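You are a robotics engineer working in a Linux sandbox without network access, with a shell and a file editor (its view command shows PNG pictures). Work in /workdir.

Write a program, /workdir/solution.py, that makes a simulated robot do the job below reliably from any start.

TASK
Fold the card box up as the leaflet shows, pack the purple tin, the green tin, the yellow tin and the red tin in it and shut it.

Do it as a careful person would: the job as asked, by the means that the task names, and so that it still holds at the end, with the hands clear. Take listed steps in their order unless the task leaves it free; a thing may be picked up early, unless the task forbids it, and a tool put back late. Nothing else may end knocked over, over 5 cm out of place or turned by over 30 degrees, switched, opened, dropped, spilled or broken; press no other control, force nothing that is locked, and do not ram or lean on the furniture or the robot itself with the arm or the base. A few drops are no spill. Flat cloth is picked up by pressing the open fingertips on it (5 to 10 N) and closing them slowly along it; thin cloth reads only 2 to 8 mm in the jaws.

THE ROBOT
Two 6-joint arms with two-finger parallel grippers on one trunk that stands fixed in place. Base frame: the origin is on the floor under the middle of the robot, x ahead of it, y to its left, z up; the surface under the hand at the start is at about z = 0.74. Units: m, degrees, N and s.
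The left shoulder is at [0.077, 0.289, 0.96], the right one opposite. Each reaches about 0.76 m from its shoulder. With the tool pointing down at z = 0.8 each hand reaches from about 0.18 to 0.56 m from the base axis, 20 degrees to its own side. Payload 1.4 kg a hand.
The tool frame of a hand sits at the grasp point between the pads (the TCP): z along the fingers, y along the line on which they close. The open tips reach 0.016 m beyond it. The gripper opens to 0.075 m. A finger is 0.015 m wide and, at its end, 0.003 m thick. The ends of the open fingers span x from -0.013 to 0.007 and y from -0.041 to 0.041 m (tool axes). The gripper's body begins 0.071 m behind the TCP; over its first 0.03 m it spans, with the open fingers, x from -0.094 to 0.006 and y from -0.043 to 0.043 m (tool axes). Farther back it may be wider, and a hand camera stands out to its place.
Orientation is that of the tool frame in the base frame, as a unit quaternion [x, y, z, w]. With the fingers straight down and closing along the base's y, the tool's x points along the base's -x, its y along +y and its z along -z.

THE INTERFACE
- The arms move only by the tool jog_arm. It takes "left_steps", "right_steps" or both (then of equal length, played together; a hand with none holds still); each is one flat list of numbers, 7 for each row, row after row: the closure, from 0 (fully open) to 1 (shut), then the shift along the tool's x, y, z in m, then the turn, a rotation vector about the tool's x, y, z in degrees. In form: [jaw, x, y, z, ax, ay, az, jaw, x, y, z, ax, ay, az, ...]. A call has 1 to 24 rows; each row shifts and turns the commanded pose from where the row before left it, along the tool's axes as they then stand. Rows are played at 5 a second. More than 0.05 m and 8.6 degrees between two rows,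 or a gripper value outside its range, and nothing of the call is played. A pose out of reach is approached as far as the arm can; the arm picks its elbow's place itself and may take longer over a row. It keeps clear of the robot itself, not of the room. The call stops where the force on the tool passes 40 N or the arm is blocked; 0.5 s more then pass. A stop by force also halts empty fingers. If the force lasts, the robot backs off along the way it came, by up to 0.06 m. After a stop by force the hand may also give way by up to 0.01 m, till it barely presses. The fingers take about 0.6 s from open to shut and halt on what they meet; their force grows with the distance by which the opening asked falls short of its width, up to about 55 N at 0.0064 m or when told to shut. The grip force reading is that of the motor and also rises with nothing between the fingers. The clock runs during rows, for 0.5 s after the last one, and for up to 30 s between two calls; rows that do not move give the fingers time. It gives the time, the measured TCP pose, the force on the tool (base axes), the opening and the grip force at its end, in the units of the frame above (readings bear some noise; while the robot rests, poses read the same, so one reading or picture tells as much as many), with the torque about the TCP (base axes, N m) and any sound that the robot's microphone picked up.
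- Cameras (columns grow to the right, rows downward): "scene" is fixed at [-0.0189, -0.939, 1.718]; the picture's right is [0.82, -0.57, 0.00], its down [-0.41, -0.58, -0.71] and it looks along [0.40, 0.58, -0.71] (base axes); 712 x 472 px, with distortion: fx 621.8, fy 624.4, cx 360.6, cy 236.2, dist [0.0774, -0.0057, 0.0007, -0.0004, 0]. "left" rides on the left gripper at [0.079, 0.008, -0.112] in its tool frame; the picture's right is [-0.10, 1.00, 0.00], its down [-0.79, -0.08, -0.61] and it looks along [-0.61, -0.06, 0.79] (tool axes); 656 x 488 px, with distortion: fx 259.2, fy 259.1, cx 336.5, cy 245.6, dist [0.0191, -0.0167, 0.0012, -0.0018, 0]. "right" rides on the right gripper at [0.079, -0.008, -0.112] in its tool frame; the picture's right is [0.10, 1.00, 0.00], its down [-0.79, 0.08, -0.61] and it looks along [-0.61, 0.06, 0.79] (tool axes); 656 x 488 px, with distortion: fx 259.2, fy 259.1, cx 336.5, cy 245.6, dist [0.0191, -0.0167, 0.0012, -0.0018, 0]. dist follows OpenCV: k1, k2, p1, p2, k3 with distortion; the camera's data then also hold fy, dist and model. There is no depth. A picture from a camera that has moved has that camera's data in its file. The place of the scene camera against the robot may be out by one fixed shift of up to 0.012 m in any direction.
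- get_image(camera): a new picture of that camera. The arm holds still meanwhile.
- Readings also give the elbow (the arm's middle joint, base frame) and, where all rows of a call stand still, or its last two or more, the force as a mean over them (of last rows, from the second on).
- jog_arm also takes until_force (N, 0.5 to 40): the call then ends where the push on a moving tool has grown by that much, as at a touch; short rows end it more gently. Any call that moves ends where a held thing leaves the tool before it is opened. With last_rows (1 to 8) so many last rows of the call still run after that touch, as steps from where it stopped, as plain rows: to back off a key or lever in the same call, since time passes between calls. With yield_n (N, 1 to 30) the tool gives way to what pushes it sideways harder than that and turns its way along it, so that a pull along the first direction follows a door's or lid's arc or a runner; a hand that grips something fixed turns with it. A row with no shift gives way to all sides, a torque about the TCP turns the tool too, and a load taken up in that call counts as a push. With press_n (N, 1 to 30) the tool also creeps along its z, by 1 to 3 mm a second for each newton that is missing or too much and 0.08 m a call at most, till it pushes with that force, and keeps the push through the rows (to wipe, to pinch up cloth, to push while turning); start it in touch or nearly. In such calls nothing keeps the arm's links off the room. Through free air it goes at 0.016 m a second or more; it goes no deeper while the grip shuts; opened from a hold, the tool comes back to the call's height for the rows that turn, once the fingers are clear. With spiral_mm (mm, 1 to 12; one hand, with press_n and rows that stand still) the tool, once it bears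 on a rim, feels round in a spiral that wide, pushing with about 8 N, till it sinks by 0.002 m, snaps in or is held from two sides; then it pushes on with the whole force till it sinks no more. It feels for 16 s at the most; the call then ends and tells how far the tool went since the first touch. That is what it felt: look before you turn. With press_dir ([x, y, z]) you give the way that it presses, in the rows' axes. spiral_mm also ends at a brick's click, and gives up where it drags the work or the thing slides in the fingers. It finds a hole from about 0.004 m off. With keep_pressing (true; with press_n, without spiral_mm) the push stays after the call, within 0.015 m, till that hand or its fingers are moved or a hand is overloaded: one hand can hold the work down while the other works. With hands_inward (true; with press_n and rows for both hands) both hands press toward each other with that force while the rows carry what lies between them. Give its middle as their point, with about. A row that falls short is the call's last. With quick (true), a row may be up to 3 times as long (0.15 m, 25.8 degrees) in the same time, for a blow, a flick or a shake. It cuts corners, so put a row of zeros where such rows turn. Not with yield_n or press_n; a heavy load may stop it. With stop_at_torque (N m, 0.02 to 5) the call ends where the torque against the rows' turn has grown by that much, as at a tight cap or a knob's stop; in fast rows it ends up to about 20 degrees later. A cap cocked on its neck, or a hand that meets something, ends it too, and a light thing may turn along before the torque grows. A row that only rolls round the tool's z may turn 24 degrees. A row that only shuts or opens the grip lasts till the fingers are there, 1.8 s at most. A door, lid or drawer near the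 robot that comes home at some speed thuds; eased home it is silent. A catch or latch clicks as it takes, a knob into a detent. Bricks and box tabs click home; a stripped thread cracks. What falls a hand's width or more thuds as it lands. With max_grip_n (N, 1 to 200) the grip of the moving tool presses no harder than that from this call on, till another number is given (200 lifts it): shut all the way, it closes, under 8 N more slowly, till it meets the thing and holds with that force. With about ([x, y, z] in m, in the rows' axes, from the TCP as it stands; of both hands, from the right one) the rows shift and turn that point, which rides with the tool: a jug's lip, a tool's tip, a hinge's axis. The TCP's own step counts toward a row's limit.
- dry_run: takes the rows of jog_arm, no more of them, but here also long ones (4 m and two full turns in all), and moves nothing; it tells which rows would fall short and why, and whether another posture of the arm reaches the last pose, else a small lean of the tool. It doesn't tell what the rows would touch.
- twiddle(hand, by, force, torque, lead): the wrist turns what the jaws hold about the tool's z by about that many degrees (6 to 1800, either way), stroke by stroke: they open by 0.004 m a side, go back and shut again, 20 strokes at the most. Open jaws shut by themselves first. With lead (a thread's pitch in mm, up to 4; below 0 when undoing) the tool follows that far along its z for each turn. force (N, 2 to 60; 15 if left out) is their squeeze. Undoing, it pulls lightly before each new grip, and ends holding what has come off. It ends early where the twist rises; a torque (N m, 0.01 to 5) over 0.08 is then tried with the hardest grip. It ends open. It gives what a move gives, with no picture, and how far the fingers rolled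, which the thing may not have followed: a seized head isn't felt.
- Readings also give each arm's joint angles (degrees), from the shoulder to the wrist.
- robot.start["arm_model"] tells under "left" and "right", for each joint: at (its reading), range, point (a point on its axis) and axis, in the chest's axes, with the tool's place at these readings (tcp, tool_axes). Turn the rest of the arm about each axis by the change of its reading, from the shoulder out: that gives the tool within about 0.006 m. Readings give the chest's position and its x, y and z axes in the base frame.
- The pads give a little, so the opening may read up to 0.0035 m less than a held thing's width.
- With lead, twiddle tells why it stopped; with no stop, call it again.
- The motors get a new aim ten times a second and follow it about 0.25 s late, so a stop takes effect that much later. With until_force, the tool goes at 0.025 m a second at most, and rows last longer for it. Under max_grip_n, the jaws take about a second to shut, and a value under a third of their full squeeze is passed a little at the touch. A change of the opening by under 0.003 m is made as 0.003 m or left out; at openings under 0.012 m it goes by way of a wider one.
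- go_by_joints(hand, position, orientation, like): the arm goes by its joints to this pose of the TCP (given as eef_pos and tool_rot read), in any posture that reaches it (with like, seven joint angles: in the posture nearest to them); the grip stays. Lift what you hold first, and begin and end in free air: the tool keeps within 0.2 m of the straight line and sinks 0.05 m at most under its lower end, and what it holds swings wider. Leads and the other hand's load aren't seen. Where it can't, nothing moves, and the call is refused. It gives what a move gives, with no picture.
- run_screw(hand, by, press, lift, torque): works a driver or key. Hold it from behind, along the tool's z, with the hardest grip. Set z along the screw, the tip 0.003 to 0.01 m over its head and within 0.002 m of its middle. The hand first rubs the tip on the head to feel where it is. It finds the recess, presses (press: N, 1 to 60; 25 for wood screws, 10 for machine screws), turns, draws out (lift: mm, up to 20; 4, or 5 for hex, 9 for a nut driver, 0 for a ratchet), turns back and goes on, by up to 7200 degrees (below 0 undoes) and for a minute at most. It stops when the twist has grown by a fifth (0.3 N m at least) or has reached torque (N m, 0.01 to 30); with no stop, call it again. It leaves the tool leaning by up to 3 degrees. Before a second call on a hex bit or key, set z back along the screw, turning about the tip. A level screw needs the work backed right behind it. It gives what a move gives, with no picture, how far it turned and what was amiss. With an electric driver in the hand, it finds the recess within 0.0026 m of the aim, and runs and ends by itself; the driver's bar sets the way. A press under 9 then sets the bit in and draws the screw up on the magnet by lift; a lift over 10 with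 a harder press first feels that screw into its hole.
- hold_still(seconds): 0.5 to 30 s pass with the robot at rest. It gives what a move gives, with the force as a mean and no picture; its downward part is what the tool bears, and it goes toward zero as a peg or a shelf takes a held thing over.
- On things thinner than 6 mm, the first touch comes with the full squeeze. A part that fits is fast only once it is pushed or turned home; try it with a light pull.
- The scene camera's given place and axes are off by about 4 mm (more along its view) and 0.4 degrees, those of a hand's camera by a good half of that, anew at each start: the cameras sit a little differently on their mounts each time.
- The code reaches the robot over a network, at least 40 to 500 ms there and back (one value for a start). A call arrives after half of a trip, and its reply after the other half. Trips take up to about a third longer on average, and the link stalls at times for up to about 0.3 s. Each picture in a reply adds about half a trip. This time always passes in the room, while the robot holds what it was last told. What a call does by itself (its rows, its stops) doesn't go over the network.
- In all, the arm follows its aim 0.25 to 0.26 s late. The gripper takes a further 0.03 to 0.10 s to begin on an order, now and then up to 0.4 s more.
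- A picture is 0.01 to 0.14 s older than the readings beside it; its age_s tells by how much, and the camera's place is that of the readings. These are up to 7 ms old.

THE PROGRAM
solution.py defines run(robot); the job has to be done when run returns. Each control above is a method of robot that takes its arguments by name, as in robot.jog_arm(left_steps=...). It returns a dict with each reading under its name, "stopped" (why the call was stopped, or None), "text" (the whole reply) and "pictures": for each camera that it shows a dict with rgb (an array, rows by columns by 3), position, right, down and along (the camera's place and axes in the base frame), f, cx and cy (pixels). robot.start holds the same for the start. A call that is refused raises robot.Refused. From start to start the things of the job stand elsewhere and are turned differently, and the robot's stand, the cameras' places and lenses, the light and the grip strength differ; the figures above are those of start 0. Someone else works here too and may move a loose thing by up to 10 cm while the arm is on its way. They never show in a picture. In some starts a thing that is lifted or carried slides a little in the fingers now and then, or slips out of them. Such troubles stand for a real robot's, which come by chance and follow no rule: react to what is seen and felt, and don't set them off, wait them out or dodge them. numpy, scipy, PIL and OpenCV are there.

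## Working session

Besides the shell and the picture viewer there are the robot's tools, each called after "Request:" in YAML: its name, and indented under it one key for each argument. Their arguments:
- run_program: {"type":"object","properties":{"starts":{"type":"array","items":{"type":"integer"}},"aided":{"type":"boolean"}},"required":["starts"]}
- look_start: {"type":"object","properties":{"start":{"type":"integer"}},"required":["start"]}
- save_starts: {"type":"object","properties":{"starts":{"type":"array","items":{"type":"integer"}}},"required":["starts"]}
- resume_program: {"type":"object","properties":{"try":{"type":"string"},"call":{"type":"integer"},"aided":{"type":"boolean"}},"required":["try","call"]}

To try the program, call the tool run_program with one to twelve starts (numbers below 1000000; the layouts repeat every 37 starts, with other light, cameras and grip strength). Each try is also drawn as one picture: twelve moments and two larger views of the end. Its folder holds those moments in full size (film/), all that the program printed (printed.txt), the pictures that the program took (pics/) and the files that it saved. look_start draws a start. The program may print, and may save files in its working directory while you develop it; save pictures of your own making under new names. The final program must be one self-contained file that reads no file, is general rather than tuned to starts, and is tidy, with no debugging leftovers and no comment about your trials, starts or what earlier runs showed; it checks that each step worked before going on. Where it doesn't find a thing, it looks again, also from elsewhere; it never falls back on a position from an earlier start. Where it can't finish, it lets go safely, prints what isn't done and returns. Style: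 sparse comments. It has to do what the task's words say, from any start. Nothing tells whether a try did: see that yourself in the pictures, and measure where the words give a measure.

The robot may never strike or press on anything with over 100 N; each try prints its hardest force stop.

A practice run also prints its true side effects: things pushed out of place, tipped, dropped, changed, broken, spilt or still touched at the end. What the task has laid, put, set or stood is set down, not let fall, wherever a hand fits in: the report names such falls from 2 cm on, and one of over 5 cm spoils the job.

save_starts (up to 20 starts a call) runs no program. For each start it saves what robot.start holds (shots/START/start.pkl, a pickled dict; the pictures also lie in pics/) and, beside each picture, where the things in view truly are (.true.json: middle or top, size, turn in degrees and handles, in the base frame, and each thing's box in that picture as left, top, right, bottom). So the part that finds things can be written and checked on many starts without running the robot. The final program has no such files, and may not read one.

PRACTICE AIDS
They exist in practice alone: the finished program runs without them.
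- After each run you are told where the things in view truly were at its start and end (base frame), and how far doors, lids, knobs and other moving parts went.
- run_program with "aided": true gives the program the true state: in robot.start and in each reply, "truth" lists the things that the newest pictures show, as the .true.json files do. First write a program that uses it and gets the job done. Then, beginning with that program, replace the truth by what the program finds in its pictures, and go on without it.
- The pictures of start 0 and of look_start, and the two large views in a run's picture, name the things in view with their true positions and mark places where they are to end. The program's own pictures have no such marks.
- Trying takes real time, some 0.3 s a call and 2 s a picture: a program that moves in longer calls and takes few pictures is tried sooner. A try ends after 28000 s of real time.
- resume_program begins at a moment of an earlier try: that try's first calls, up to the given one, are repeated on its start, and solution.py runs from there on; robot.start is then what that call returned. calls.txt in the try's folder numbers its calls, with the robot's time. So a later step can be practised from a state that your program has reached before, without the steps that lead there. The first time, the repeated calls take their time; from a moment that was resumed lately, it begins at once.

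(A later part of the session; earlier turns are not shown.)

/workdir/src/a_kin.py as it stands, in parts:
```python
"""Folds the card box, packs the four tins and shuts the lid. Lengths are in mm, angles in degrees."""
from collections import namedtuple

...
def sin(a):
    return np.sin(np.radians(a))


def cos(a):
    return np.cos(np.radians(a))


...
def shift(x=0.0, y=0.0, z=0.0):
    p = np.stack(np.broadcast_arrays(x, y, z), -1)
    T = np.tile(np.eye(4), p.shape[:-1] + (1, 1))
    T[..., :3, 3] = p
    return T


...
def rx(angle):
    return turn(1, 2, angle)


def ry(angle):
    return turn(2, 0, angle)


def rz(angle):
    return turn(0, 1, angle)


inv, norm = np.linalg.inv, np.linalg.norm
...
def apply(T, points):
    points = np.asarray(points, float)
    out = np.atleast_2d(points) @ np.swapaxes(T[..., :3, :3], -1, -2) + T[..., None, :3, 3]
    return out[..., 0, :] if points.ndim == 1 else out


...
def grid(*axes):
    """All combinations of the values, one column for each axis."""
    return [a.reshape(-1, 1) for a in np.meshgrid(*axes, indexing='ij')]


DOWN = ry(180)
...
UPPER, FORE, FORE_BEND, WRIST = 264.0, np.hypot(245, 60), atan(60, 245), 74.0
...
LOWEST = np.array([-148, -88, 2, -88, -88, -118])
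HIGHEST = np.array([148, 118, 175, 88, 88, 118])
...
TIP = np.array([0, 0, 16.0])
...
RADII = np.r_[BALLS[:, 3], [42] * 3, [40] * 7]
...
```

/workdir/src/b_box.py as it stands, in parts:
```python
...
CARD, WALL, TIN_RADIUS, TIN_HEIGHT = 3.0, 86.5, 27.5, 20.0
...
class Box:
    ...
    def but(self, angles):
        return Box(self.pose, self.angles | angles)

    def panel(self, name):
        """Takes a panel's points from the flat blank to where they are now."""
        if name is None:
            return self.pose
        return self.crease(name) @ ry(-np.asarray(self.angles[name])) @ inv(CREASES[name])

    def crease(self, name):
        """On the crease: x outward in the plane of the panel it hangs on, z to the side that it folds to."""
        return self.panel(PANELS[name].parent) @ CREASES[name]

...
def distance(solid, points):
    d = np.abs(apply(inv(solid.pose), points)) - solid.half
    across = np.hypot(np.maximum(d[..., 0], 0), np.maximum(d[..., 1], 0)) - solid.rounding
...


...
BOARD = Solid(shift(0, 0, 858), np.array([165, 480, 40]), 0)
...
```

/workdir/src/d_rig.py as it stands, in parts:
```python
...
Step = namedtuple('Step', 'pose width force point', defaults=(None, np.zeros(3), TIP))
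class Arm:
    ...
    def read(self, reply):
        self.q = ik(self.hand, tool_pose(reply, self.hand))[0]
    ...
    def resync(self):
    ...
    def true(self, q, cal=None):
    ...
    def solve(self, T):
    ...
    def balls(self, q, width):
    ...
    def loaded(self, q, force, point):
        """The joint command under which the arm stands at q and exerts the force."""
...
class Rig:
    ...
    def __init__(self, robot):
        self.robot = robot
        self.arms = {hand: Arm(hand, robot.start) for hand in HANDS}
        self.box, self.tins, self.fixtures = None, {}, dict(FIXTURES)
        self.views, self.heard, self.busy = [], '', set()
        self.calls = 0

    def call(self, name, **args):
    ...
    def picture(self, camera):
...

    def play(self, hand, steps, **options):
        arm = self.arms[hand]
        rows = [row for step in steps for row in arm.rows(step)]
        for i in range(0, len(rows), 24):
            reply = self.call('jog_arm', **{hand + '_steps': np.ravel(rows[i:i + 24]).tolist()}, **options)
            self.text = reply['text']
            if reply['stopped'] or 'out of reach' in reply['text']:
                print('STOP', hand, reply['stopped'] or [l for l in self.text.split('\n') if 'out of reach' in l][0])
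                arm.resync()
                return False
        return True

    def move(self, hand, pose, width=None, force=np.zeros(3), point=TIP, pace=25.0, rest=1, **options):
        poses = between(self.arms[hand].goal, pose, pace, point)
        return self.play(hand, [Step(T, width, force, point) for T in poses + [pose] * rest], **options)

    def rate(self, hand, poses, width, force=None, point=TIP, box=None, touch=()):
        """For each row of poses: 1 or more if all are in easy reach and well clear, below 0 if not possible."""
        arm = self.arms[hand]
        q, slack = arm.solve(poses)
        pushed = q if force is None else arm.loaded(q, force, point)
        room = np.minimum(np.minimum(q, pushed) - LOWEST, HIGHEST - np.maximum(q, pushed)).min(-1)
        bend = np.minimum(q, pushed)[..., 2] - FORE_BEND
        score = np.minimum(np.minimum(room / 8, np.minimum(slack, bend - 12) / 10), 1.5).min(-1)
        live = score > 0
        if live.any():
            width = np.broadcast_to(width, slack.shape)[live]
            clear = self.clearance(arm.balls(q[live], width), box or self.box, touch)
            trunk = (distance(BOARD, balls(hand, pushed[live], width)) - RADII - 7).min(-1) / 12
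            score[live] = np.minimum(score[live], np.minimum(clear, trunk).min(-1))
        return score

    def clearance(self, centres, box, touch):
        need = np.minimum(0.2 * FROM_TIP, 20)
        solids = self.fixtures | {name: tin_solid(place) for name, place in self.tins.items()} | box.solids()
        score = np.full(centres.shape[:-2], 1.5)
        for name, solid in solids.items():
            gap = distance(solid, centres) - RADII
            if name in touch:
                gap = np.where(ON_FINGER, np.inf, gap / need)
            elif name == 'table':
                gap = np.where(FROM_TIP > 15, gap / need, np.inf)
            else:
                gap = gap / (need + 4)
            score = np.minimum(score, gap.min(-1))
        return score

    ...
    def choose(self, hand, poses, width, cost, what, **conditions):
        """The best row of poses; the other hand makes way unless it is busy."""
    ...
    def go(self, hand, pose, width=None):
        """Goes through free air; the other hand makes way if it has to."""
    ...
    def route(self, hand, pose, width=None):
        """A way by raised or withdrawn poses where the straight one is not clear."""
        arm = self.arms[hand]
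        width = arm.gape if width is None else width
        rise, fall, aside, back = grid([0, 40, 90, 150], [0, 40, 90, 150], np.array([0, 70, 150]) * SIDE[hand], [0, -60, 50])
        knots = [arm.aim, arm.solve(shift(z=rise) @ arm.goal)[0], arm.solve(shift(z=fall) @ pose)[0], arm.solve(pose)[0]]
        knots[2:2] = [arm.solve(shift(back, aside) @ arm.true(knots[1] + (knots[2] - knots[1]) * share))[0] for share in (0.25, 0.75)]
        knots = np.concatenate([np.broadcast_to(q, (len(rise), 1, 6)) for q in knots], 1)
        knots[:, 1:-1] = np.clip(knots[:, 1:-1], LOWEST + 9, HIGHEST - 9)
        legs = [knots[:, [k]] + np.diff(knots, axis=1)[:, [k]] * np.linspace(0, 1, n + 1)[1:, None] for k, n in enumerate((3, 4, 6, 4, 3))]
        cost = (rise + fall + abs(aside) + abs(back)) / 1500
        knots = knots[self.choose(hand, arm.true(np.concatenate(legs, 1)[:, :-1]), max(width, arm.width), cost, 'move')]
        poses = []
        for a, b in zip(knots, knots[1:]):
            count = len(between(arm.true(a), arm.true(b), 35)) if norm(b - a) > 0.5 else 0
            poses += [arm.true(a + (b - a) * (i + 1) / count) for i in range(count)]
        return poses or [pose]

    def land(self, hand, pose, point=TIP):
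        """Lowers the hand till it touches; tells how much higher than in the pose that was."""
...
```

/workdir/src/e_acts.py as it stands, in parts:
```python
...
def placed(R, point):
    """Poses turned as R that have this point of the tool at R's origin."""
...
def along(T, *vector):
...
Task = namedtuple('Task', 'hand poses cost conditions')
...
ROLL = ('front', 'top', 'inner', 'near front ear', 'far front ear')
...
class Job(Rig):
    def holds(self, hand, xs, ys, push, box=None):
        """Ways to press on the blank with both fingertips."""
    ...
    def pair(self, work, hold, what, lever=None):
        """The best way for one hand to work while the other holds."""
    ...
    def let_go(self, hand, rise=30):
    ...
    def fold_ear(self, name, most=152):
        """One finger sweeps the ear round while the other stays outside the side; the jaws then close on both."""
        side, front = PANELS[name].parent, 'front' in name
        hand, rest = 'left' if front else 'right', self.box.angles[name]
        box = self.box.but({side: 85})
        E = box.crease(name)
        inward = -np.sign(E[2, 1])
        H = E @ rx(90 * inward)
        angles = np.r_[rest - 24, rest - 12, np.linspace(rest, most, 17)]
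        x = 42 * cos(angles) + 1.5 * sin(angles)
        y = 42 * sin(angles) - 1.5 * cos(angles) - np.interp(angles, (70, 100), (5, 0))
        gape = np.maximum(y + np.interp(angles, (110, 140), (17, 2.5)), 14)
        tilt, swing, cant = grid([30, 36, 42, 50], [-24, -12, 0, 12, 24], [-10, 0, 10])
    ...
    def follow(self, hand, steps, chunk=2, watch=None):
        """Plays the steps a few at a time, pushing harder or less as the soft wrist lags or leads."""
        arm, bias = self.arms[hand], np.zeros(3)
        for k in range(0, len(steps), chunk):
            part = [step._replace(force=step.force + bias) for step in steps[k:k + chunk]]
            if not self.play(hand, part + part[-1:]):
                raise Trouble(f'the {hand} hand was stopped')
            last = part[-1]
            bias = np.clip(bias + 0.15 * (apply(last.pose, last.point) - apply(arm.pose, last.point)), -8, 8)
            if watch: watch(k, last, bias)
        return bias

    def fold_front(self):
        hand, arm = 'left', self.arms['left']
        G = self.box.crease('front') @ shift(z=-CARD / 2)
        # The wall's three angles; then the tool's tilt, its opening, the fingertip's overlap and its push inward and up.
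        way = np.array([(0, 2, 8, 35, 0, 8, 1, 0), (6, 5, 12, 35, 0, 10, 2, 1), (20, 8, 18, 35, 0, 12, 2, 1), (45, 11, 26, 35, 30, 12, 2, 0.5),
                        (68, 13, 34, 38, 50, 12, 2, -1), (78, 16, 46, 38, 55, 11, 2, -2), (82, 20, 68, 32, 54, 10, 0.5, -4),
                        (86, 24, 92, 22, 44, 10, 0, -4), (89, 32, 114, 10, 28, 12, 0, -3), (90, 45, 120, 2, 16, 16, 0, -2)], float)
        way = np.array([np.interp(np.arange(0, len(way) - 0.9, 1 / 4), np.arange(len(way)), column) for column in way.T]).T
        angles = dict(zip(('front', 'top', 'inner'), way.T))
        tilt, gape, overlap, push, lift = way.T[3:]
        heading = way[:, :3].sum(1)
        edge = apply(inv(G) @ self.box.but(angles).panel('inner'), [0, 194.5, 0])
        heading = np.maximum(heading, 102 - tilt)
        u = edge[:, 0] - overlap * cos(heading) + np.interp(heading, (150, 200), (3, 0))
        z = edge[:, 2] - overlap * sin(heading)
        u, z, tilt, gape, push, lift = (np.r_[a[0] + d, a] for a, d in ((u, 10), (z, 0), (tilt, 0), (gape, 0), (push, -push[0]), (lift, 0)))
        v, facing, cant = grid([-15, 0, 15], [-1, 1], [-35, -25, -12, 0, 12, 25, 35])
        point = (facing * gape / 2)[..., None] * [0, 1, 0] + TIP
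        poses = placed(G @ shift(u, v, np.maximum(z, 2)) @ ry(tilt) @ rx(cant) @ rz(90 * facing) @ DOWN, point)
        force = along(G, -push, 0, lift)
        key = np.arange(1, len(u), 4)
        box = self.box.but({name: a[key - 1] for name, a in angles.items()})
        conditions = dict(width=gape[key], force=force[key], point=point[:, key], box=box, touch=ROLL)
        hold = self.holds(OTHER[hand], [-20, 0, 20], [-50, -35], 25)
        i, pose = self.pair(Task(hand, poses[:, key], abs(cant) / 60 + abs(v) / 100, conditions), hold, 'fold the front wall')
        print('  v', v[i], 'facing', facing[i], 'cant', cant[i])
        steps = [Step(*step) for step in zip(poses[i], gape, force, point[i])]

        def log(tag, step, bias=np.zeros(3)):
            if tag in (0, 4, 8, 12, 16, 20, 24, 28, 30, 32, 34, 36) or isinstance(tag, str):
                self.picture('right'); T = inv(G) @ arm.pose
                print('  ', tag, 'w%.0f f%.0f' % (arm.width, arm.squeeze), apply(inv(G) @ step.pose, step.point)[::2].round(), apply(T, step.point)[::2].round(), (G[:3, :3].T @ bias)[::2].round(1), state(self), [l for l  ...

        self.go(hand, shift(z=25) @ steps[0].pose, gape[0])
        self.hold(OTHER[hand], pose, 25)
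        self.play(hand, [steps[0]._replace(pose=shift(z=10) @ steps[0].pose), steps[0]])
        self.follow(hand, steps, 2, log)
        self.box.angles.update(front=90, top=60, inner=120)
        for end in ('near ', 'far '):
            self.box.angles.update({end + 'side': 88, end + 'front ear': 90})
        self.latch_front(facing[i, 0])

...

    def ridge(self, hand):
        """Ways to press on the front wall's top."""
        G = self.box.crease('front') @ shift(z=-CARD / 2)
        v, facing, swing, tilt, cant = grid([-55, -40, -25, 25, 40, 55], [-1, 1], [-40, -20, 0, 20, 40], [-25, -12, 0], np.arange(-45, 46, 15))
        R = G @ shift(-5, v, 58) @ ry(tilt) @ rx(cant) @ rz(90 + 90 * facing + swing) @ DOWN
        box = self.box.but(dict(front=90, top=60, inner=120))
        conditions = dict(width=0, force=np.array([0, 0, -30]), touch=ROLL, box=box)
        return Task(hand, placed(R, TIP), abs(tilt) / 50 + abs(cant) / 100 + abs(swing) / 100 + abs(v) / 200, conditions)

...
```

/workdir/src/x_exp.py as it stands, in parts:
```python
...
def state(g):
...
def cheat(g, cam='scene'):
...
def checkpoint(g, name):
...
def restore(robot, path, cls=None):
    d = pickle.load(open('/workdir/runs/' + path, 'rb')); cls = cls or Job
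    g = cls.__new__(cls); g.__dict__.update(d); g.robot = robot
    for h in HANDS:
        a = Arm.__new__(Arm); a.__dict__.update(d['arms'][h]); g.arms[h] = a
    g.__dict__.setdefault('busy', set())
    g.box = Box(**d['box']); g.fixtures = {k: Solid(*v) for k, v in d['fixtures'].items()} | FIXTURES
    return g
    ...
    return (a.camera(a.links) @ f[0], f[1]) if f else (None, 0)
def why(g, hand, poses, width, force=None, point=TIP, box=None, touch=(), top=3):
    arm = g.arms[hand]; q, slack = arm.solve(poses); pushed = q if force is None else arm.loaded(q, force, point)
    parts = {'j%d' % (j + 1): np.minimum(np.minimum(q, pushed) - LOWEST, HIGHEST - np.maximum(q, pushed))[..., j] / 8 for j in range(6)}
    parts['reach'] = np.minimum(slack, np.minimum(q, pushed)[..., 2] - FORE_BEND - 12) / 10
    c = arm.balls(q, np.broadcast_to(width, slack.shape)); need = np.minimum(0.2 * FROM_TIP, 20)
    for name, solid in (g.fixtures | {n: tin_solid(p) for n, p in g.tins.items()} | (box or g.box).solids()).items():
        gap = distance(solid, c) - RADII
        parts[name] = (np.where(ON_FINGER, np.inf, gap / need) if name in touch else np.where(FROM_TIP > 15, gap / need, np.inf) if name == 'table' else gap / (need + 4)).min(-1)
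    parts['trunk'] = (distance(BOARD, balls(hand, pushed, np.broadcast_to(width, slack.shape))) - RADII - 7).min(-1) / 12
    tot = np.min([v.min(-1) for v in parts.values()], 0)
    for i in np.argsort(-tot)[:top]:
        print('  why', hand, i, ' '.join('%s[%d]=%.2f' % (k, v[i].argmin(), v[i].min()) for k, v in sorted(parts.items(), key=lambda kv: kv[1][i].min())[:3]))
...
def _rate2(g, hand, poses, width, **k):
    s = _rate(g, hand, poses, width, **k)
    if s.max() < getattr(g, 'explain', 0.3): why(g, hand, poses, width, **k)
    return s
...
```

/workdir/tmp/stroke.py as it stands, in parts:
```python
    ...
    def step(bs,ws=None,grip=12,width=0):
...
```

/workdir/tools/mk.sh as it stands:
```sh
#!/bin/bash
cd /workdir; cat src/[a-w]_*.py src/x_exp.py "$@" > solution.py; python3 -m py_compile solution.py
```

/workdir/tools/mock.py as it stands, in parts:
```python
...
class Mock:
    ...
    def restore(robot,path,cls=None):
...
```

```bash
cd /workdir; python3 - <<'EOF'
s=open('src/e_acts.py').read()
a=s.index("    def fold_front(self):"); b=s.index("    def ridge(self")
s=s[:a]+'''    def fold_front(self):
        """One finger rolls the front wall up and over the ears, then the other backs it from outside."""
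        hand, arm = 'left', self.arms['left']
        G = self.box.crease('front') @ shift(z=-CARD / 2)
        # The wall's three angles; then the tool's tilt, its opening, the fingertip's overlap and its push inward and up.
        way = np.array([(0, 2, 8, 35, 0, 8, 0, 0), (0, 2, 8, 35, 0, 8, 1, 0), (6, 5, 12, 35, 0, 10, 2, 1), (20, 8, 18, 35, 0, 12, 2, 1),
                        (45, 11, 26, 35, 30, 12, 2, 0.5), (68, 13, 34, 38, 50, 12, 2, -1), (78, 16, 46, 38, 55, 11, 2, -2),
                        (82, 20, 68, 32, 54, 10, 0.5, -4), (86, 24, 92, 22, 44, 10, 0, -4), (89, 32, 114, 10, 28, 12, 0, -3),
                        (90, 45, 120, 2, 16, 16, 0, -2), (90, 58, 118, 0, 15, 10, 0, 0)], float)
        stage = np.arange(0.75, len(way) - 0.9, 0.25)
        *angles, tilt, gape, overlap, push, lift = (np.interp(stage, np.arange(len(way)), column) for column in way.T)
        edge = apply(inv(G) @ self.box.but(dict(zip(ROLL, angles))).panel('inner'), [0, 194.5, 0])
        heading = np.maximum(sum(angles), 102 - tilt)
        u = edge[:, 0] - overlap * cos(heading) + np.interp(heading, (150, 200), (3, 0)) + 10 * (stage < 1)
        z = np.maximum(edge[:, 2] - overlap * sin(heading), 2)
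        v, facing, first, last = grid([-35, -15, 15, 35], [-1, 1], [-25, -12, 0, 12, 25], np.arange(-45, 46, 11.25))
        R = G @ shift(u, v, z) @ ry(tilt) @ rx(first + (last - first) * np.clip((stage - 5) / 5, 0, 1)) @ rz(90 * facing) @ DOWN
        point = (facing * gape / 2)[..., None] * [0, 1, 0] + TIP
        poses, force = placed(R, point), along(G, -push, 0, lift)
        key = np.arange(1, len(stage), 4)
        box = self.box.but({name: a[key] for name, a in zip(ROLL, angles)})
        roll = Task(hand, poses[:, key], abs(first) / 60 + abs(last) / 120 + abs(v) / 150,
                    dict(width=gape[key], force=force[key], point=point[:, key], box=box, touch=ROLL + ('base',)))
        cost = roll.cost + np.clip(1 - self.rate(hand, roll.poses, **roll.conditions), 0, None)[:, None] * 2
        i, press = self.pair(Task(hand, poses[:, -1:], cost, dict(width=15, touch=ROLL + ('base',))), self.ridge('right'), 'press the tabs home')
        same = (v == v[i]) & (facing == facing[i]) & (last == last[i])
        hold = self.holds('right', [-20, 0, 20], [-65, -50, -35], 25)
        i, pose = self.pair(roll._replace(cost=roll.cost + 99 * ~same), hold, 'fold the front wall')
        print('  v', v[i], 'facing', facing[i], 'cant', first[i], last[i])
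        steps = [Step(*step) for step in zip(poses[i], gape, force, point[i])]

        def log(tag, step, bias=np.zeros(3)):
            if tag in (4, 12, 20, 24, 28, 32, 36, 40) or isinstance(tag, str):
                self.picture('right'); T = inv(G) @ arm.pose
                print('  ', tag, 'w%.0f f%.0f' % (arm.width, arm.squeeze), apply(inv(G) @ step.pose, step.point)[::2].round(), apply(T, step.point)[::2].round(), (G[:3, :3].T @ bias)[::2].round(1), ' '.join('%.0f' % self.ta[k] for k in ROLL[:3]))

        self.go(hand, shift(z=25) @ steps[0].pose, 0)
        self.hold('right', pose, 25)
        self.play(hand, [steps[0]._replace(pose=shift(z=10) @ steps[0].pose), steps[0]])
        self.follow(hand, steps, 2, log)
        self.play(hand, steps[-1:] * 3)
        self.box.angles.update(front=90, top=60, inner=120)
        for end in ('near ', 'far '):
            self.box.angles.update({end + 'side': 88, end + 'front ear': 90})
        self.let_go('right')
        self.busy.add(hand)
        log('let go', steps[-1]); print(state(self))
        self.latch_front(press)

    def latch_front(self, pose):
        """The left hand keeps the inner wall lightly pinched while the right one presses its tabs home."""
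        left, right = self.arms['left'], self.arms['right']
        G = self.box.crease('front') @ shift(z=-CARD / 2)
        self.go('right', shift(z=20) @ pose, 0)
        self.land('right', pose)
        pose, force = shift(*(apply(right.pose, TIP) - apply(pose, TIP))) @ pose, np.array([0, 0, -15.0])
        self.heard = ''
        for n, push in enumerate((25, 30, 34, 34, 36, 36, 37, 37)):
            for _ in range(2):
                self.play('right', [Step(pose, 0, force)] * 3)
                force[2] -= 0.8 * np.clip(push + right.force[2], -10, 10)
            self.play('left', [Step(left.goal, 0)] * 7, max_grip_n=5 + 2 * (n % 2))
            self.picture('right'); print('  ', push, right.force.round(), 'w%.1f f%.0f' % (left.width, left.squeeze), apply(inv(G) @ right.pose, TIP).round(1), ' '.join('%s=%.1f' % (k, self.ta[k]) for k in ROLL[:3]), self.heard)
            if self.heard.count('click') >= 2:
                break
        self.box.angles.update(top=90, inner=90)
        self.let_go('right')
        self.play('left', [Step(left.goal, 30)] * 4, max_grip_n=200)
        self.let_go('left', 60)

'''+s[b:]
open('src/e_acts.py','w').write(s)
EOF
cat > tmp/r.py <<'EOF'
def run(robot):
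    g=restore(robot,'041_start1/ears.pkl')
    g.fold_front(); print(cheat(g)); checkpoint(g,'front')
    for name in ('near back ear','far back ear'):
        g.fold_ear(name,156); cheat(g)
    checkpoint(g,'tray')
EOF
sh tools/mk.sh tmp/r.py;  time python3 tools/mock.py 1 2>&1| grep -v '^   [0-9]' | tail -20
```

```text
During handling of the above exception, another exception occurred:

Traceback (most recent call last):
  File "/workdir/tools/mock.py", line 35, in <module>
    S.run(m); print('rows',m.rows)
    ~~~~~^^^
  File "/workdir/solution.py", line 1022, in run
    g.fold_ear(name,156); cheat(g)
    ~~~~~~~~~~^^^^^^^^^^
  File "/workdir/solution.py", line 819, in fold_ear
    self.go(hand, shift(z=45) @ steps[0].pose, gape[0])
    ~~~~~~~^^^^^^^^^^^^^^^^^^^^^^^^^^^^^^^^^^^^^^^^^^^^
  File "/workdir/solution.py", line 559, in go
    poses = self.route(hand, pose, width)
  File "/workdir/solution.py", line 582, in route
    knots = knots[self.choose(hand, arm.true(np.concatenate(legs, 1)[:, :-1]), max(width, arm.width), cost, 'move')]
                  ~~~~~~~~~~~^^^^^^^^^^^^^^^^^^^^^^^^^^^^^^^^^^^^^^^^^^^^^^^^^^^^^^^^^^^^^^^^^^^^^^^^^^^^^^^^^^^^^^
  File "/workdir/solution.py", line 547, in choose
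    raise Trouble(f'found no way for the {hand} hand to {what}')
solution.Trouble: found no way for the right hand to move
real	0m4.144s
user	0m4.114s
sys	0m0.223s
```

```bash
cd /workdir; python3 tools/mock.py 1 2>&1| grep -v '^   [0-9]' | grep -v '^  File\|^    ' | head -30
```

```text
  pair press the tabs home left work 1.35 hold 0.96 gap 0.92 cost 1.25
  pair fold the front wall left work 1.24 hold 1.41 gap 1.65 cost 0.38
  v [15] facing [-1] cant [0] [-33.75]
  hold right [-12. -75. -15.] tilt 0 [0. 0. 0.]
   let go w15 f0 [-10.  16.] [-11.  17.] [0. 0.] -0 -0 -0
box d(9 0 4.4) t0 
  plan move right score 0.15 of 0.15

checkpoint front call 244
  pair fold the near back ear right work 0.63 hold 0.79 gap 0.96 cost 0.93
  tilt [50] swing [24] cant [-10]
  why right 0 reach[1]=-0.62 j4[0]=0.56 trunk[16]=0.90
  why right 1 reach[1]=-0.62 j4[0]=0.56 trunk[16]=0.90
  why right 3 reach[1]=-0.62 j4[0]=0.56 trunk[16]=0.90
  why right 0 reach[1]=-0.62 j4[0]=0.56 trunk[16]=0.90
  why right 1 reach[1]=-0.62 j4[0]=0.56 trunk[16]=0.90
  why right 3 reach[1]=-0.62 j4[0]=0.56 trunk[16]=0.90
Traceback (most recent call last):
solution.Trouble: found no way for the right hand to move

During handling of the above exception, another exception occurred:

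Traceback (most recent call last):
solution.Trouble: found no way for the right hand to move
```

```bash
cd /workdir; python3 - <<'EOF'
s=open('src/d_rig.py').read()
a=s.index("    def rate(self"); b=s.index("    def clearance(")
s=s[:a]+'''    def rate(self, hand, poses, width, force=None, point=TIP, box=None, touch=(), ease=0.0):
        """For each row of poses: 1 or more if all are in easy reach and well clear, below 0 if not possible."""
        arm = self.arms[hand]
        q, slack = arm.solve(poses)
        pushed = q if force is None else arm.loaded(q, force, point)
        room = np.minimum(np.minimum(q, pushed) - LOWEST, HIGHEST - np.maximum(q, pushed)).min(-1)
        bend = np.minimum(q, pushed)[..., 2] - FORE_BEND
        score = np.minimum(np.minimum(room / 8, np.minimum(slack, bend - 12) / 10) + ease, 1.5).min(-1)
        live = score > -0.5
        if live.any():
            width = np.broadcast_to(width, slack.shape)[live]
            clear = self.clearance(arm.balls(q[live], width), box or self.box, touch)
            trunk = (distance(BOARD, balls(hand, pushed[live], width)) - RADII - 7).min(-1) / 12
            score[live] = np.minimum(score[live], (np.minimum(clear, trunk) + ease).min(-1))
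        return score

'''+s[b:]
s=s.replace("""        knots = knots[self.choose(hand, arm.true(np.concatenate(legs, 1)[:, :-1]), max(width, arm.width), cost, 'move')]
""","""        ends = np.clip(1 - self.rate(hand, np.array([[arm.goal], [pose]]), width), 0, 2)
        ease = np.interp(np.arange(19), (0, 5, 13, 18), (ends[0], 0, 0, ends[1]))
        knots = knots[self.choose(hand, arm.true(np.concatenate(legs, 1)[:, :-1]), max(width, arm.width), cost, 'move', ease=ease)]
""")
s=s.replace("knots[:, 1:-1] = np.clip(knots[:, 1:-1], LOWEST + 9, HIGHEST - 9)","knots[:, 1:-1] = np.clip(knots[:, 1:-1], LOWEST + [9, 9, 35, 9, 9, 9], HIGHEST - 9)")
open('src/d_rig.py','w').write(s)
s=open('src/x_exp.py').read()
s=s.replace("touch=(), top=3):","touch=(), top=2, ease=0):").replace("if s.max() < getattr(g, 'explain', 0.3):","if s.max() < getattr(g, 'explain', 0.3) and len(s) > 2:")
open('src/x_exp.py','w').write(s)
s=open('src/e_acts.py').read()
s=s.replace("""        R = G @ shift(-5, v, 58) @ ry(tilt)""","""        R = G @ shift(-5, v, np.array([58, 85])) @ ry(tilt)""")
s=s.replace("conditions = dict(width=0, force=np.array([0, 0, -30]), touch=ROLL, box=box)","conditions = dict(width=0, force=np.array([(0, 0, -34), (0, 0, 0)]), touch=ROLL, box=box)")
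open('src/e_acts.py','w').write(s)
EOF
sh tools/mk.sh tmp/r.py; python3 tools/mock.py 1 2>&1| grep -v '^   [0-9]' | grep -v '^  File\|^    ' | head -30
```

```text
  pair press the tabs home left work 1.35 hold 1.03 gap 0.98 cost 1.38
  pair fold the front wall left work 1.24 hold 1.41 gap 1.65 cost 0.38
  v [15] facing [-1] cant [0] [-33.75]
  hold right [-12. -75. -15.] tilt 0 [0. 0. 0.]
   let go w15 f0 [-10.  16.] [-11.  17.] [0. 0.] -0 -0 -0
box d(9 0 4.4) t0 
  plan move right score 0.16 of 0.16

checkpoint front call 244
  pair fold the near back ear right work 0.61 hold 0.79 gap 0.97 cost 0.93
  tilt [50] swing [24] cant [-10]
  hold left [-31.  27. -17.] tilt 0 [ 0.  0. -0.]
  half box d(9 0 4.4) t0 
  over [ 1.  1. -1.] w 21 box d(9 0 4.4) t0 
  done box d(9 0 4.4) t0 
  pair fold the far back ear right work 1.50 hold 1.05 gap 1.25 cost 0.15
  tilt [42] swing [0] cant [0]
  hold left [-49.  60. -13.] tilt 12 [ 0.  0. -0.]
  half box d(9 0 4.4) t0 
  over [-0.  1. -0.] w 21 box d(9 0 4.4) t0 
  done box d(9 0 4.4) t0 
checkpoint tray call 270
rows 407
```

```bash
cd /workdir; sed -i 's/box = self.box.but({side: 85})/box = self.box.but({side: 85 if front else 90})/' src/e_acts.py; sh tools/mk.sh tmp/r.py
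```

```text
(no output)
```

Request:
resume_program:
  try: "041_start1"
  call: 166
  aided: true

```text
start 1: the program crashed; ended at 338 s after 31 calls; force stops 1, the hardest at 41 N; side effects: tin box front is still touched; tin box inner is still touched; tin box back is still touched; picture: runs/046_start1/film.png
truly, at the start (base frame, m): card box middle [0.372, -0.068, 0.741], turned 170.0 degrees; purple tin middle [0.247, 0.244, 0.75], turned 68.0 degrees; card box inside top [0.372, -0.07, 0.743], turned 170.0 degrees; green tin middle [0.344, 0.269, 0.75], turned -8.0 degrees; yellow tin middle [0.422, 0.243, 0.75], turned -84.0 degrees; red tin middle [0.509, 0.229, 0.75], turned -97.0 degrees; card box right side middle [0.262, -0.049, 0.741], turned to 0.0 degrees (shut 90.0, open 0.0); card box right front ear middle [0.281, 0.061, 0.741], turned to -0.0 degrees (shut 90.0, open 0.0); card box front wall middle [0.392, 0.042, 0.741], turned to -0.0 degrees (shut 90.0, open 0.0); card box wall top middle [0.396, 0.071, 0.741], turned to -0.0 degrees (shut 90.0, open 0.0); card box right back ear middle [0.243, -0.16, 0.741], turned to 0.0 degrees (shut 90.0, open 0.0); card box inner wall middle [0.401, 0.099, 0.741], turned to -0.0 degrees (shut 90.0, open 0.0); card box back wall middle [0.353, -0.179, 0.741], turned to -0.0 degrees (shut 90.0, open 0.0); card box left side middle [0.483, -0.087, 0.741], turned to 0.0 degrees (shut 90.0, open 0.0); card box left front ear middle [0.502, 0.023, 0.741], turned to -0.0 degrees (shut 90.0, open 0.0); card box right lid wing middle [0.234, -0.27, 0.741], turned to 0.0 degrees (shut 90.0, open 0.0)
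truly, at the end (base frame, m): card box middle [0.363, -0.067, 0.741], turned 166.0 degrees; purple tin middle [0.247, 0.244, 0.75], turned 68.0 degrees; card box inside top [0.363, -0.069, 0.743], turned 166.0 degrees; green tin middle [0.344, 0.269, 0.75], turned -8.0 degrees; yellow tin middle [0.422, 0.243, 0.75], turned -84.0 degrees; red tin middle [0.509, 0.229, 0.75], turned -97.0 degrees; card box wall top middle [0.384, 0.014, 0.796], turned to 21.0 degrees (shut 90.0, open 0.0); card box inner wall middle [0.377, -0.012, 0.795], turned to 76.5 degrees (shut 90.0, open 0.0); card box front wall middle [0.385, 0.016, 0.767], turned to 91.9 degrees (shut 90.0, open 0.0); card box right front ear middle [0.322, 0.023, 0.771], turned to 102.9 degrees (shut 90.0, open 0.0); card box back wall middle [0.335, -0.176, 0.741], turned to 0.0 degrees (shut 90.0, open 0.0); card box left front ear middle [0.443, -0.007, 0.771], turned to 100.8 degrees (shut 90.0, open 0.0); card box right back ear middle [0.245, -0.152, 0.766], turned to -6.0 degrees (shut 90.0, open 0.0); card box right side middle [0.276, -0.045, 0.767], turned to 81.4 degrees (shut 90.0, open 0.0); card box left back ear middle [0.423, -0.198, 0.767], turned to -1.2 degrees (shut 90.0, open 0.0); card box left side middle [0.451, -0.09, 0.767], turned to 80.9 degrees (shut 90.0, open 0.0)
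truly, parts that move: card box right side turns from 90 (shut) to 0 (open) degrees: 0 at the start, 0 to 88.9 on the way, 81.4 at the end; card box right front ear turns from 90 (shut) to 0 (open) degrees: -0 at the start, -6 to 147.5 on the way, 102.9 at the end; card box front wall turns from 90 (shut) to 0 (open) degrees: -0 at the start, -0 to 92.9 on the way, 91.9 at the end; card box wall top turns from 90 (shut) to 0 (open) degrees: -0 at the start, -0 to 34.9 on the way, 21 at the end; card box right back ear turns from 90 (shut) to 0 (open) degrees: 0 at the start, -6 to 0 on the way, -6 at the end; card box inner wall turns from 90 (shut) to 0 (open) degrees: -0 at the start, -0 to 76.5 on the way, 76.5 at the end; card box back wall turns from 90 (shut) to 0 (open) degrees: -0 at the start, -0 to 0.1 on the way, 0 at the end; card box left side turns from 90 (shut) to 0 (open) degrees: 0 at the start, 0 to 83.5 on the way, 80.9 at the end
  pair press the tabs home left work 1.35 hold 1.03 gap 0.98 cost 1.38
  pair fold the front wall left work 1.24 hold 1.41 gap 1.65 cost 0.38
  v [15] facing [-1] cant [0] [-33.75]
  land right -2.5 F -0.9 -> -7.1 rise 0.8 [-0.1  0.5]
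  hold right [-21. -65.   4.] tilt 0 [ -2.  -2. -24.]
   4 w0 f46 [103.  17.] [101.  18.] [ 0.2 -0.1] 3 2 12
   12 w30 f0 [50. 81.] [51. 79.] [-0.8  0.9] 39 14 27
   20 w56 f0 [-16.  85.] [-17.  86.] [-0.   0.4] 91 10 20
   24 w53 f1 [-32.  67.] [-34.  70.] [ 0.5 -0.5] 93 35 30
   28 w44 f1 [-37.  45.] [-41.  60.] [ 0.9 -3.7] 93 27 65
STOP left stopped in row 3 (left hand): the force on the tool passed its limit at 41 N (the readings are from after the stop); the commanded pose is now the measured one
Traceback (most recent call last):
  File "solution.py", line 1022, in run
    g.fold_front(); print(cheat(g)); checkpoint(g,'front')
    ~~~~~~~~~~~~^^
  File "solution.py", line 889, in fold_front
    self.follow(hand, steps, 2, log)
    ~~~~~~~~~~~^^^^^^^^^^^^^^^^^^^^^
  File "solution.py", line 844, in follow
    raise Trouble(f'the {hand} hand was stopped')
<run_path>.Trouble: the left hand was stopped
```

```bash
cd /workdir
python3 - <<'EOF'
s=open('src/e_acts.py').read()
a=s.index("        way = np.array([(0, 2, 8, 35, 0, 8, 0, 0)"); b=s.index("        stage = np.arange(0.75")
s=s[:a]+'''        way = np.array([(0, 2, 8, 35, 0, 8, 0, 0), (0, 2, 8, 35, 0, 8, 1, 0), (5, 5, 13, 35, 0, 10, 2, 1), (18, 10, 22, 35, 0, 11, 2, 1),
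                        (42, 14, 27, 35, 30, 10, 2, 0.5), (72, 12, 24, 38, 50, 9, 2, -1), (88, 16, 28, 38, 60, 8, 2.5, -2),
                        (87, 26, 54, 34, 60, 9, 0.5, -4), (85, 26, 88, 24, 48, 14, -1, -4), (88, 32, 114, 10, 30, 14, -1, -3),
                        (90, 45, 120, 2, 16, 16, 0, -2), (90, 58, 118, 0, 15, 10, 0, 0)], float)
'''+s[b:]
s=s.replace("np.clip((stage - 5) / 5, 0, 1)","np.clip((stage - 9.5) / 1.5, 0, 1)")
s=s.replace("(G[:3, :3].T @ bias)[::2].round(1), ' '.join('%.0f' % self.ta[k] for k in ROLL[:3]))","(G[:3, :3].T @ arm.force)[::2].round(), ' '.join('%.0f' % self.ta[k] for k in ROLL + ('near side', 'far side')))")
s=s.replace("if tag in (4, 12, 20, 24, 28, 32, 36, 40)","if tag in (16, 20, 22, 24, 26, 28, 30, 32, 36, 40)")
open('src/e_acts.py','w').write(s)
EOF
sh tools/mk.sh tmp/r.py; python3 tools/mock.py 1 2>&1| grep 'pair\|plan\|Trou'
```

```text
  pair press the tabs home left work 1.35 hold 1.03 gap 0.98 cost 1.38
  pair fold the front wall left work 1.24 hold 1.09 gap 0.98 cost 0.38
  plan move right score 0.14 of 0.14
  pair fold the near back ear right work 1.14 hold 1.17 gap 1.08 cost 1.01
  pair fold the far back ear right work 1.50 hold 1.05 gap 1.00 cost 0.15
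```

Request:
resume_program:
  try: "041_start1"
  call: 166
  aided: true

```text
start 1: the program crashed; ended at 346 s after 39 calls; force stops 0; side effects: tin box is still touched; tin box inner is still touched; tin box back is still touched; picture: runs/047_start1/film.png
truly, at the start (base frame, m): card box middle [0.372, -0.068, 0.741], turned 170.0 degrees; purple tin middle [0.247, 0.244, 0.75], turned 68.0 degrees; card box inside top [0.372, -0.07, 0.743], turned 170.0 degrees; green tin middle [0.344, 0.269, 0.75], turned -8.0 degrees; yellow tin middle [0.422, 0.243, 0.75], turned -84.0 degrees; red tin middle [0.509, 0.229, 0.75], turned -97.0 degrees; card box right side middle [0.262, -0.049, 0.741], turned to 0.0 degrees (shut 90.0, open 0.0); card box right front ear middle [0.281, 0.061, 0.741], turned to -0.0 degrees (shut 90.0, open 0.0); card box front wall middle [0.392, 0.042, 0.741], turned to -0.0 degrees (shut 90.0, open 0.0); card box wall top middle [0.396, 0.071, 0.741], turned to -0.0 degrees (shut 90.0, open 0.0); card box right back ear middle [0.243, -0.16, 0.741], turned to 0.0 degrees (shut 90.0, open 0.0); card box inner wall middle [0.401, 0.099, 0.741], turned to -0.0 degrees (shut 90.0, open 0.0); card box back wall middle [0.353, -0.179, 0.741], turned to -0.0 degrees (shut 90.0, open 0.0); card box left side middle [0.483, -0.087, 0.741], turned to 0.0 degrees (shut 90.0, open 0.0); card box left front ear middle [0.502, 0.023, 0.741], turned to -0.0 degrees (shut 90.0, open 0.0); card box right lid wing middle [0.234, -0.27, 0.741], turned to 0.0 degrees (shut 90.0, open 0.0)
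truly, at the end (base frame, m): card box middle [0.363, -0.067, 0.741], turned 166.0 degrees; purple tin middle [0.247, 0.244, 0.75], turned 68.0 degrees; card box inside top [0.362, -0.068, 0.743], turned 166.0 degrees; green tin middle [0.344, 0.269, 0.75], turned -8.0 degrees; yellow tin middle [0.422, 0.243, 0.75], turned -84.0 degrees; card box front wall middle [0.384, 0.017, 0.767], turned to 90.3 degrees (shut 90.0, open 0.0); card box inner wall middle [0.382, 0.009, 0.772], turned to 120.3 degrees (shut 90.0, open 0.0); card box right front ear middle [0.327, 0.029, 0.768], turned to 89.8 degrees (shut 90.0, open 0.0); card box wall top middle [0.384, 0.014, 0.795], turned to 52.1 degrees (shut 90.0, open 0.0); card box back wall middle [0.335, -0.175, 0.742], turned to 0.0 degrees (shut 90.0, open 0.0); card box right back ear middle [0.247, -0.152, 0.767], turned to -6.0 degrees (shut 90.0, open 0.0); card box left front ear middle [0.44, -0.001, 0.768], turned to 89.8 degrees (shut 90.0, open 0.0); card box right side middle [0.278, -0.045, 0.767], turned to 87.6 degrees (shut 90.0, open 0.0); card box left back ear middle [0.42, -0.197, 0.767], turned to -1.2 degrees (shut 90.0, open 0.0); card box left side middle [0.448, -0.088, 0.767], turned to 87.6 degrees (shut 90.0, open 0.0); card box lid middle [0.308, -0.279, 0.742], turned to -0.0 degrees (shut 90.0, open 0.0)
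truly, parts that move: card box right side turns from 90 (shut) to 0 (open) degrees: 0 at the start, 0 to 87.6 on the way, 87.6 at the end; card box right front ear turns from 90 (shut) to 0 (open) degrees: -0 at the start, -0 to 96.8 on the way, 89.8 at the end; card box front wall turns from 90 (shut) to 0 (open) degrees: -0 at the start, -0 to 91.4 on the way, 90.3 at the end; card box wall top turns from 90 (shut) to 0 (open) degrees: -0 at the start, -0 to 52.4 on the way, 52.1 at the end; card box right back ear turns from 90 (shut) to 0 (open) degrees: 0 at the start, -6 to 0 on the way, -6 at the end; card box inner wall turns from 90 (shut) to 0 (open) degrees: -0 at the start, -0 to 120.3 on the way, 120.3 at the end; card box back wall turns from 90 (shut) to 0 (open) degrees: -0 at the start, -0 to -0 on the way, 0 at the end; card box left side turns from 90 (shut) to 0 (open) degrees: 0 at the start, 0 to 87.6 on the way, 87.6 at the end
  pair press the tabs home left work 1.35 hold 1.03 gap 0.98 cost 1.38
  pair fold the front wall left work 1.24 hold 1.09 gap 0.98 cost 0.38
  v [15] facing [-1] cant [0] [-33.75]
  land right -2.5 F -1.2 -> -7.6 rise 0.6 [-0.3  0. ]
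  hold right [-23. -65.   3.] tilt 0 [ -3.  -1. -25.]
   16 w50 f0 [ 8. 96.] [ 8. 94.] [-2. -1.] 71 11 22 85 84 80 78
   20 w61 f0 [-24.  91.] [-26.  93.] [-3. -2.] 91 11 22 93 92 80 77
   22 w61 f1 [-32.  81.] [-34.  87.] [-2. -5.] 91 17 30 97 95 80 77
   24 w61 f1 [-38.  69.] [-42.  74.] [-1. -6.] 91 21 47 95 94 80 78
   26 w54 f2 [-37.  58.] [-38.  61.] [-1. -7.] 89 16 76 89 90 80 78
   28 w48 f3 [-33.  48.] [-38.  56.] [  0. -10.] 89 15 87 90 90 80 79
   30 w39 f3 [-30.  38.] [-39.  51.] [  0. -16.] 91 15 96 92 92 81 81
   32 w32 f16 [-24.  30.] [-33.  45.] [  1. -23.] 89 18 106 90 90 82 82
   36 w19 f21 [-15.  25.] [-16.  33.] [  5. -24.] 90 40 116 90 90 86 86
STOP left stopped in row 3 (left hand): the held thing left the tool; the commanded pose is now the measured one
Traceback (most recent call last):
  File "solution.py", line 1022, in run
    g.fold_front(); print(cheat(g)); checkpoint(g,'front')
    ~~~~~~~~~~~~^^
  File "solution.py", line 889, in fold_front
    self.follow(hand, steps, 2, log)
    ~~~~~~~~~~~^^^^^^^^^^^^^^^^^^^^^
  File "solution.py", line 844, in follow
    raise Trouble(f'the {hand} hand was stopped')
<run_path>.Trouble: the left hand was stopped
```

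```bash
cd /workdir; python3 - <<'EOF'
s=open('src/d_rig.py').read()
a=s.index("    def play(self"); b=s.index("    def move(self")
s=s[:a]+'''    def play(self, hand, steps, **options):
        """Tells whether all steps were played. Card that slides out of the jaws stops a call, too, but does no harm."""
        arm = self.arms[hand]
        rows = [(i, row) for i, step in enumerate(steps) for row in arm.rows(step)]
        for first in range(0, len(rows), 24):
            reply = self.call('jog_arm', **{hand + '_steps': [x for _, row in rows[first:first + 24] for x in row]}, **options)
            self.text = reply['text']
            if reply['stopped'] or 'out of reach' in reply['text']:
                print('STOP', hand, reply['stopped'] or [l for l in self.text.split('\\n') if 'out of reach' in l][0])
                arm.resync()
                slid = re.search(r'row (\\d+).*left the tool', reply['stopped'] or '')
                if slid and hand not in self.laden:
                    return self.play(hand, steps[rows[min(first + int(slid[1]), len(rows)) - 1][0]:], **options)
                return False
        return True

'''+s[b:]
s=s.replace("self.views, self.heard, self.busy = [], '', set()","self.views, self.heard, self.busy, self.laden = [], '', set(), set()")
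open('src/d_rig.py','w').write(s)
s=open('src/a_kin.py').read()
s=s.replace("from collections import namedtuple","import re\nfrom collections import namedtuple")
open('src/a_kin.py','w').write(s)
s=open('src/x_exp.py').read()
s=s.replace("g.__dict__.setdefault('busy', set())","g.__dict__.setdefault('busy', set()); g.__dict__.setdefault('laden', set())")
open('src/x_exp.py','w').write(s)
s=open('src/e_acts.py').read()
s=s.replace("last.point)), -8, 8)","last.point)), -5, 5)").replace("if tag in (16, 20, 22, 24, 26, 28, 30, 32, 36, 40)","if tag in (32, 36, 40)")
open('src/e_acts.py','w').write(s)
EOF
sh tools/mk.sh tmp/r.py; python3 tools/mock.py 1 2>&1| grep 'pair\|plan\|Trou\|rows'
```

```text
  pair press the tabs home left work 1.35 hold 1.03 gap 0.98 cost 1.38
  pair fold the front wall left work 1.24 hold 1.09 gap 0.98 cost 0.38
  plan move right score 0.14 of 0.14
  pair fold the near back ear right work 1.14 hold 1.17 gap 1.08 cost 1.01
  pair fold the far back ear right work 1.50 hold 1.05 gap 1.00 cost 0.15
rows 408
```

Request:
resume_program:
  try: "041_start1"
  call: 166
  aided: true

```text
start 1: the program crashed; ended at 353 s after 39 calls; force stops 0; side effects: tin box front is still touched; tin box inner is still touched; picture: runs/048_start1/film.png
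truly, at the start (base frame, m): card box middle [0.372, -0.068, 0.741], turned 170.0 degrees; purple tin middle [0.247, 0.244, 0.75], turned 68.0 degrees; card box inside top [0.372, -0.07, 0.743], turned 170.0 degrees; green tin middle [0.344, 0.269, 0.75], turned -8.0 degrees; yellow tin middle [0.422, 0.243, 0.75], turned -84.0 degrees; red tin middle [0.509, 0.229, 0.75], turned -97.0 degrees; card box right side middle [0.262, -0.049, 0.741], turned to 0.0 degrees (shut 90.0, open 0.0); card box right front ear middle [0.281, 0.061, 0.741], turned to -0.0 degrees (shut 90.0, open 0.0); card box front wall middle [0.392, 0.042, 0.741], turned to -0.0 degrees (shut 90.0, open 0.0); card box wall top middle [0.396, 0.071, 0.741], turned to -0.0 degrees (shut 90.0, open 0.0); card box right back ear middle [0.243, -0.16, 0.741], turned to 0.0 degrees (shut 90.0, open 0.0); card box inner wall middle [0.401, 0.099, 0.741], turned to -0.0 degrees (shut 90.0, open 0.0); card box back wall middle [0.353, -0.179, 0.741], turned to -0.0 degrees (shut 90.0, open 0.0); card box left side middle [0.483, -0.087, 0.741], turned to 0.0 degrees (shut 90.0, open 0.0); card box left front ear middle [0.502, 0.023, 0.741], turned to -0.0 degrees (shut 90.0, open 0.0); card box right lid wing middle [0.234, -0.27, 0.741], turned to 0.0 degrees (shut 90.0, open 0.0)
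truly, at the end (base frame, m): card box middle [0.364, -0.066, 0.742], turned 165.0 degrees; purple tin middle [0.247, 0.244, 0.75], turned 68.0 degrees; card box inside top [0.364, -0.067, 0.743], turned 165.0 degrees; green tin middle [0.344, 0.269, 0.75], turned -8.0 degrees; red tin middle [0.509, 0.229, 0.75], turned -97.0 degrees; card box inner wall middle [0.384, 0.009, 0.772], turned to 120.0 degrees (shut 90.0, open 0.0); card box front wall middle [0.387, 0.018, 0.767], turned to 90.3 degrees (shut 90.0, open 0.0); card box right front ear middle [0.329, 0.03, 0.768], turned to 89.8 degrees (shut 90.0, open 0.0); card box wall top middle [0.386, 0.015, 0.795], turned to 51.3 degrees (shut 90.0, open 0.0); card box left front ear middle [0.442, 0.0, 0.768], turned to 89.8 degrees (shut 90.0, open 0.0); card box right side middle [0.28, -0.043, 0.767], turned to 87.7 degrees (shut 90.0, open 0.0); card box left side middle [0.449, -0.088, 0.767], turned to 87.7 degrees (shut 90.0, open 0.0); card box left back ear middle [0.421, -0.196, 0.767], turned to -1.2 degrees (shut 90.0, open 0.0); card box back wall middle [0.336, -0.174, 0.741], turned to 0.1 degrees (shut 90.0, open 0.0); card box right back ear middle [0.248, -0.15, 0.767], turned to -6.0 degrees (shut 90.0, open 0.0); box leaflet middle [0.627, -0.041, 0.873], turned -93.0 degrees
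truly, parts that move: card box right side turns from 90 (shut) to 0 (open) degrees: 0 at the start, 0 to 87.7 on the way, 87.7 at the end; card box right front ear turns from 90 (shut) to 0 (open) degrees: -0 at the start, -0 to 100.5 on the way, 89.8 at the end; card box front wall turns from 90 (shut) to 0 (open) degrees: -0 at the start, -0 to 92 on the way, 90.3 at the end; card box wall top turns from 90 (shut) to 0 (open) degrees: -0 at the start, -0 to 56.7 on the way, 51.3 at the end; card box right back ear turns from 90 (shut) to 0 (open) degrees: 0 at the start, -6 to 0 on the way, -6 at the end; card box inner wall turns from 90 (shut) to 0 (open) degrees: -0 at the start, -0 to 122.8 on the way, 120 at the end; card box back wall turns from 90 (shut) to 0 (open) degrees: -0 at the start, -0 to 0.2 on the way, 0.1 at the end; card box left side turns from 90 (shut) to 0 (open) degrees: 0 at the start, 0 to 87.7 on the way, 87.7 at the end
  pair press the tabs home left work 1.35 hold 1.03 gap 0.98 cost 1.38
  pair fold the front wall left work 1.24 hold 1.09 gap 0.98 cost 0.38
  v [15] facing [-1] cant [0] [-33.75]
  land right -2.5 F -0.8 -> -7.4 rise 1.1 [-1.4 -0.1]
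  hold right [-24. -66.   4.] tilt 0 [ -4.  -1. -25.]
   32 w32 f12 [-24.  30.] [-32.  43.] [  3. -22.] 89 21 105 89 89 83 83
   36 w19 f25 [-15.  25.] [-18.  35.] [  3. -21.] 90 40 116 90 90 86 86
   40 w16 f3 [-10.  16.] [-9. 11.] [ 6. -1.] 91 57 122 90 90 88 88
   let go w15 f2 [-10.  16.] [-12.  15.] [0. 1.] 90 51 120 90 90 88 88
box d(1 0 -0.7) t0 ns=88 nfe=90 front=90 top=51 nbe=-6 inner=120 fs=88 ffe=90 fbe=-1
  plan move right score 0.26 of 0.26
STOP right right hand out of reach, approached as far as the arm can: row 10 (row 10: the arm would meet the other arm; short by 0.009 m and 5.0 degrees)
Traceback (most recent call last):
  File "solution.py", line 1027, in run
    g.fold_front(); print(cheat(g)); checkpoint(g,'front')
    ~~~~~~~~~~~~^^
  File "solution.py", line 902, in fold_front
    self.latch_front(press)
    ~~~~~~~~~~~~~~~~^^^^^^^
  File "solution.py", line 908, in latch_front
    self.go('right', shift(z=20) @ pose, 0)
    ~~~~~~~^^^^^^^^^^^^^^^^^^^^^^^^^^^^^^^^
  File "solution.py", line 565, in go
    self.travel(hand, poses, width)
    ~~~~~~~~~~~^^^^^^^^^^^^^^^^^^^^
  File "solution.py", line 573, in travel
    raise Trouble(f'the {hand} arm was stopped on its way')
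<run_path>.Trouble: the right arm was stopped on its way
```

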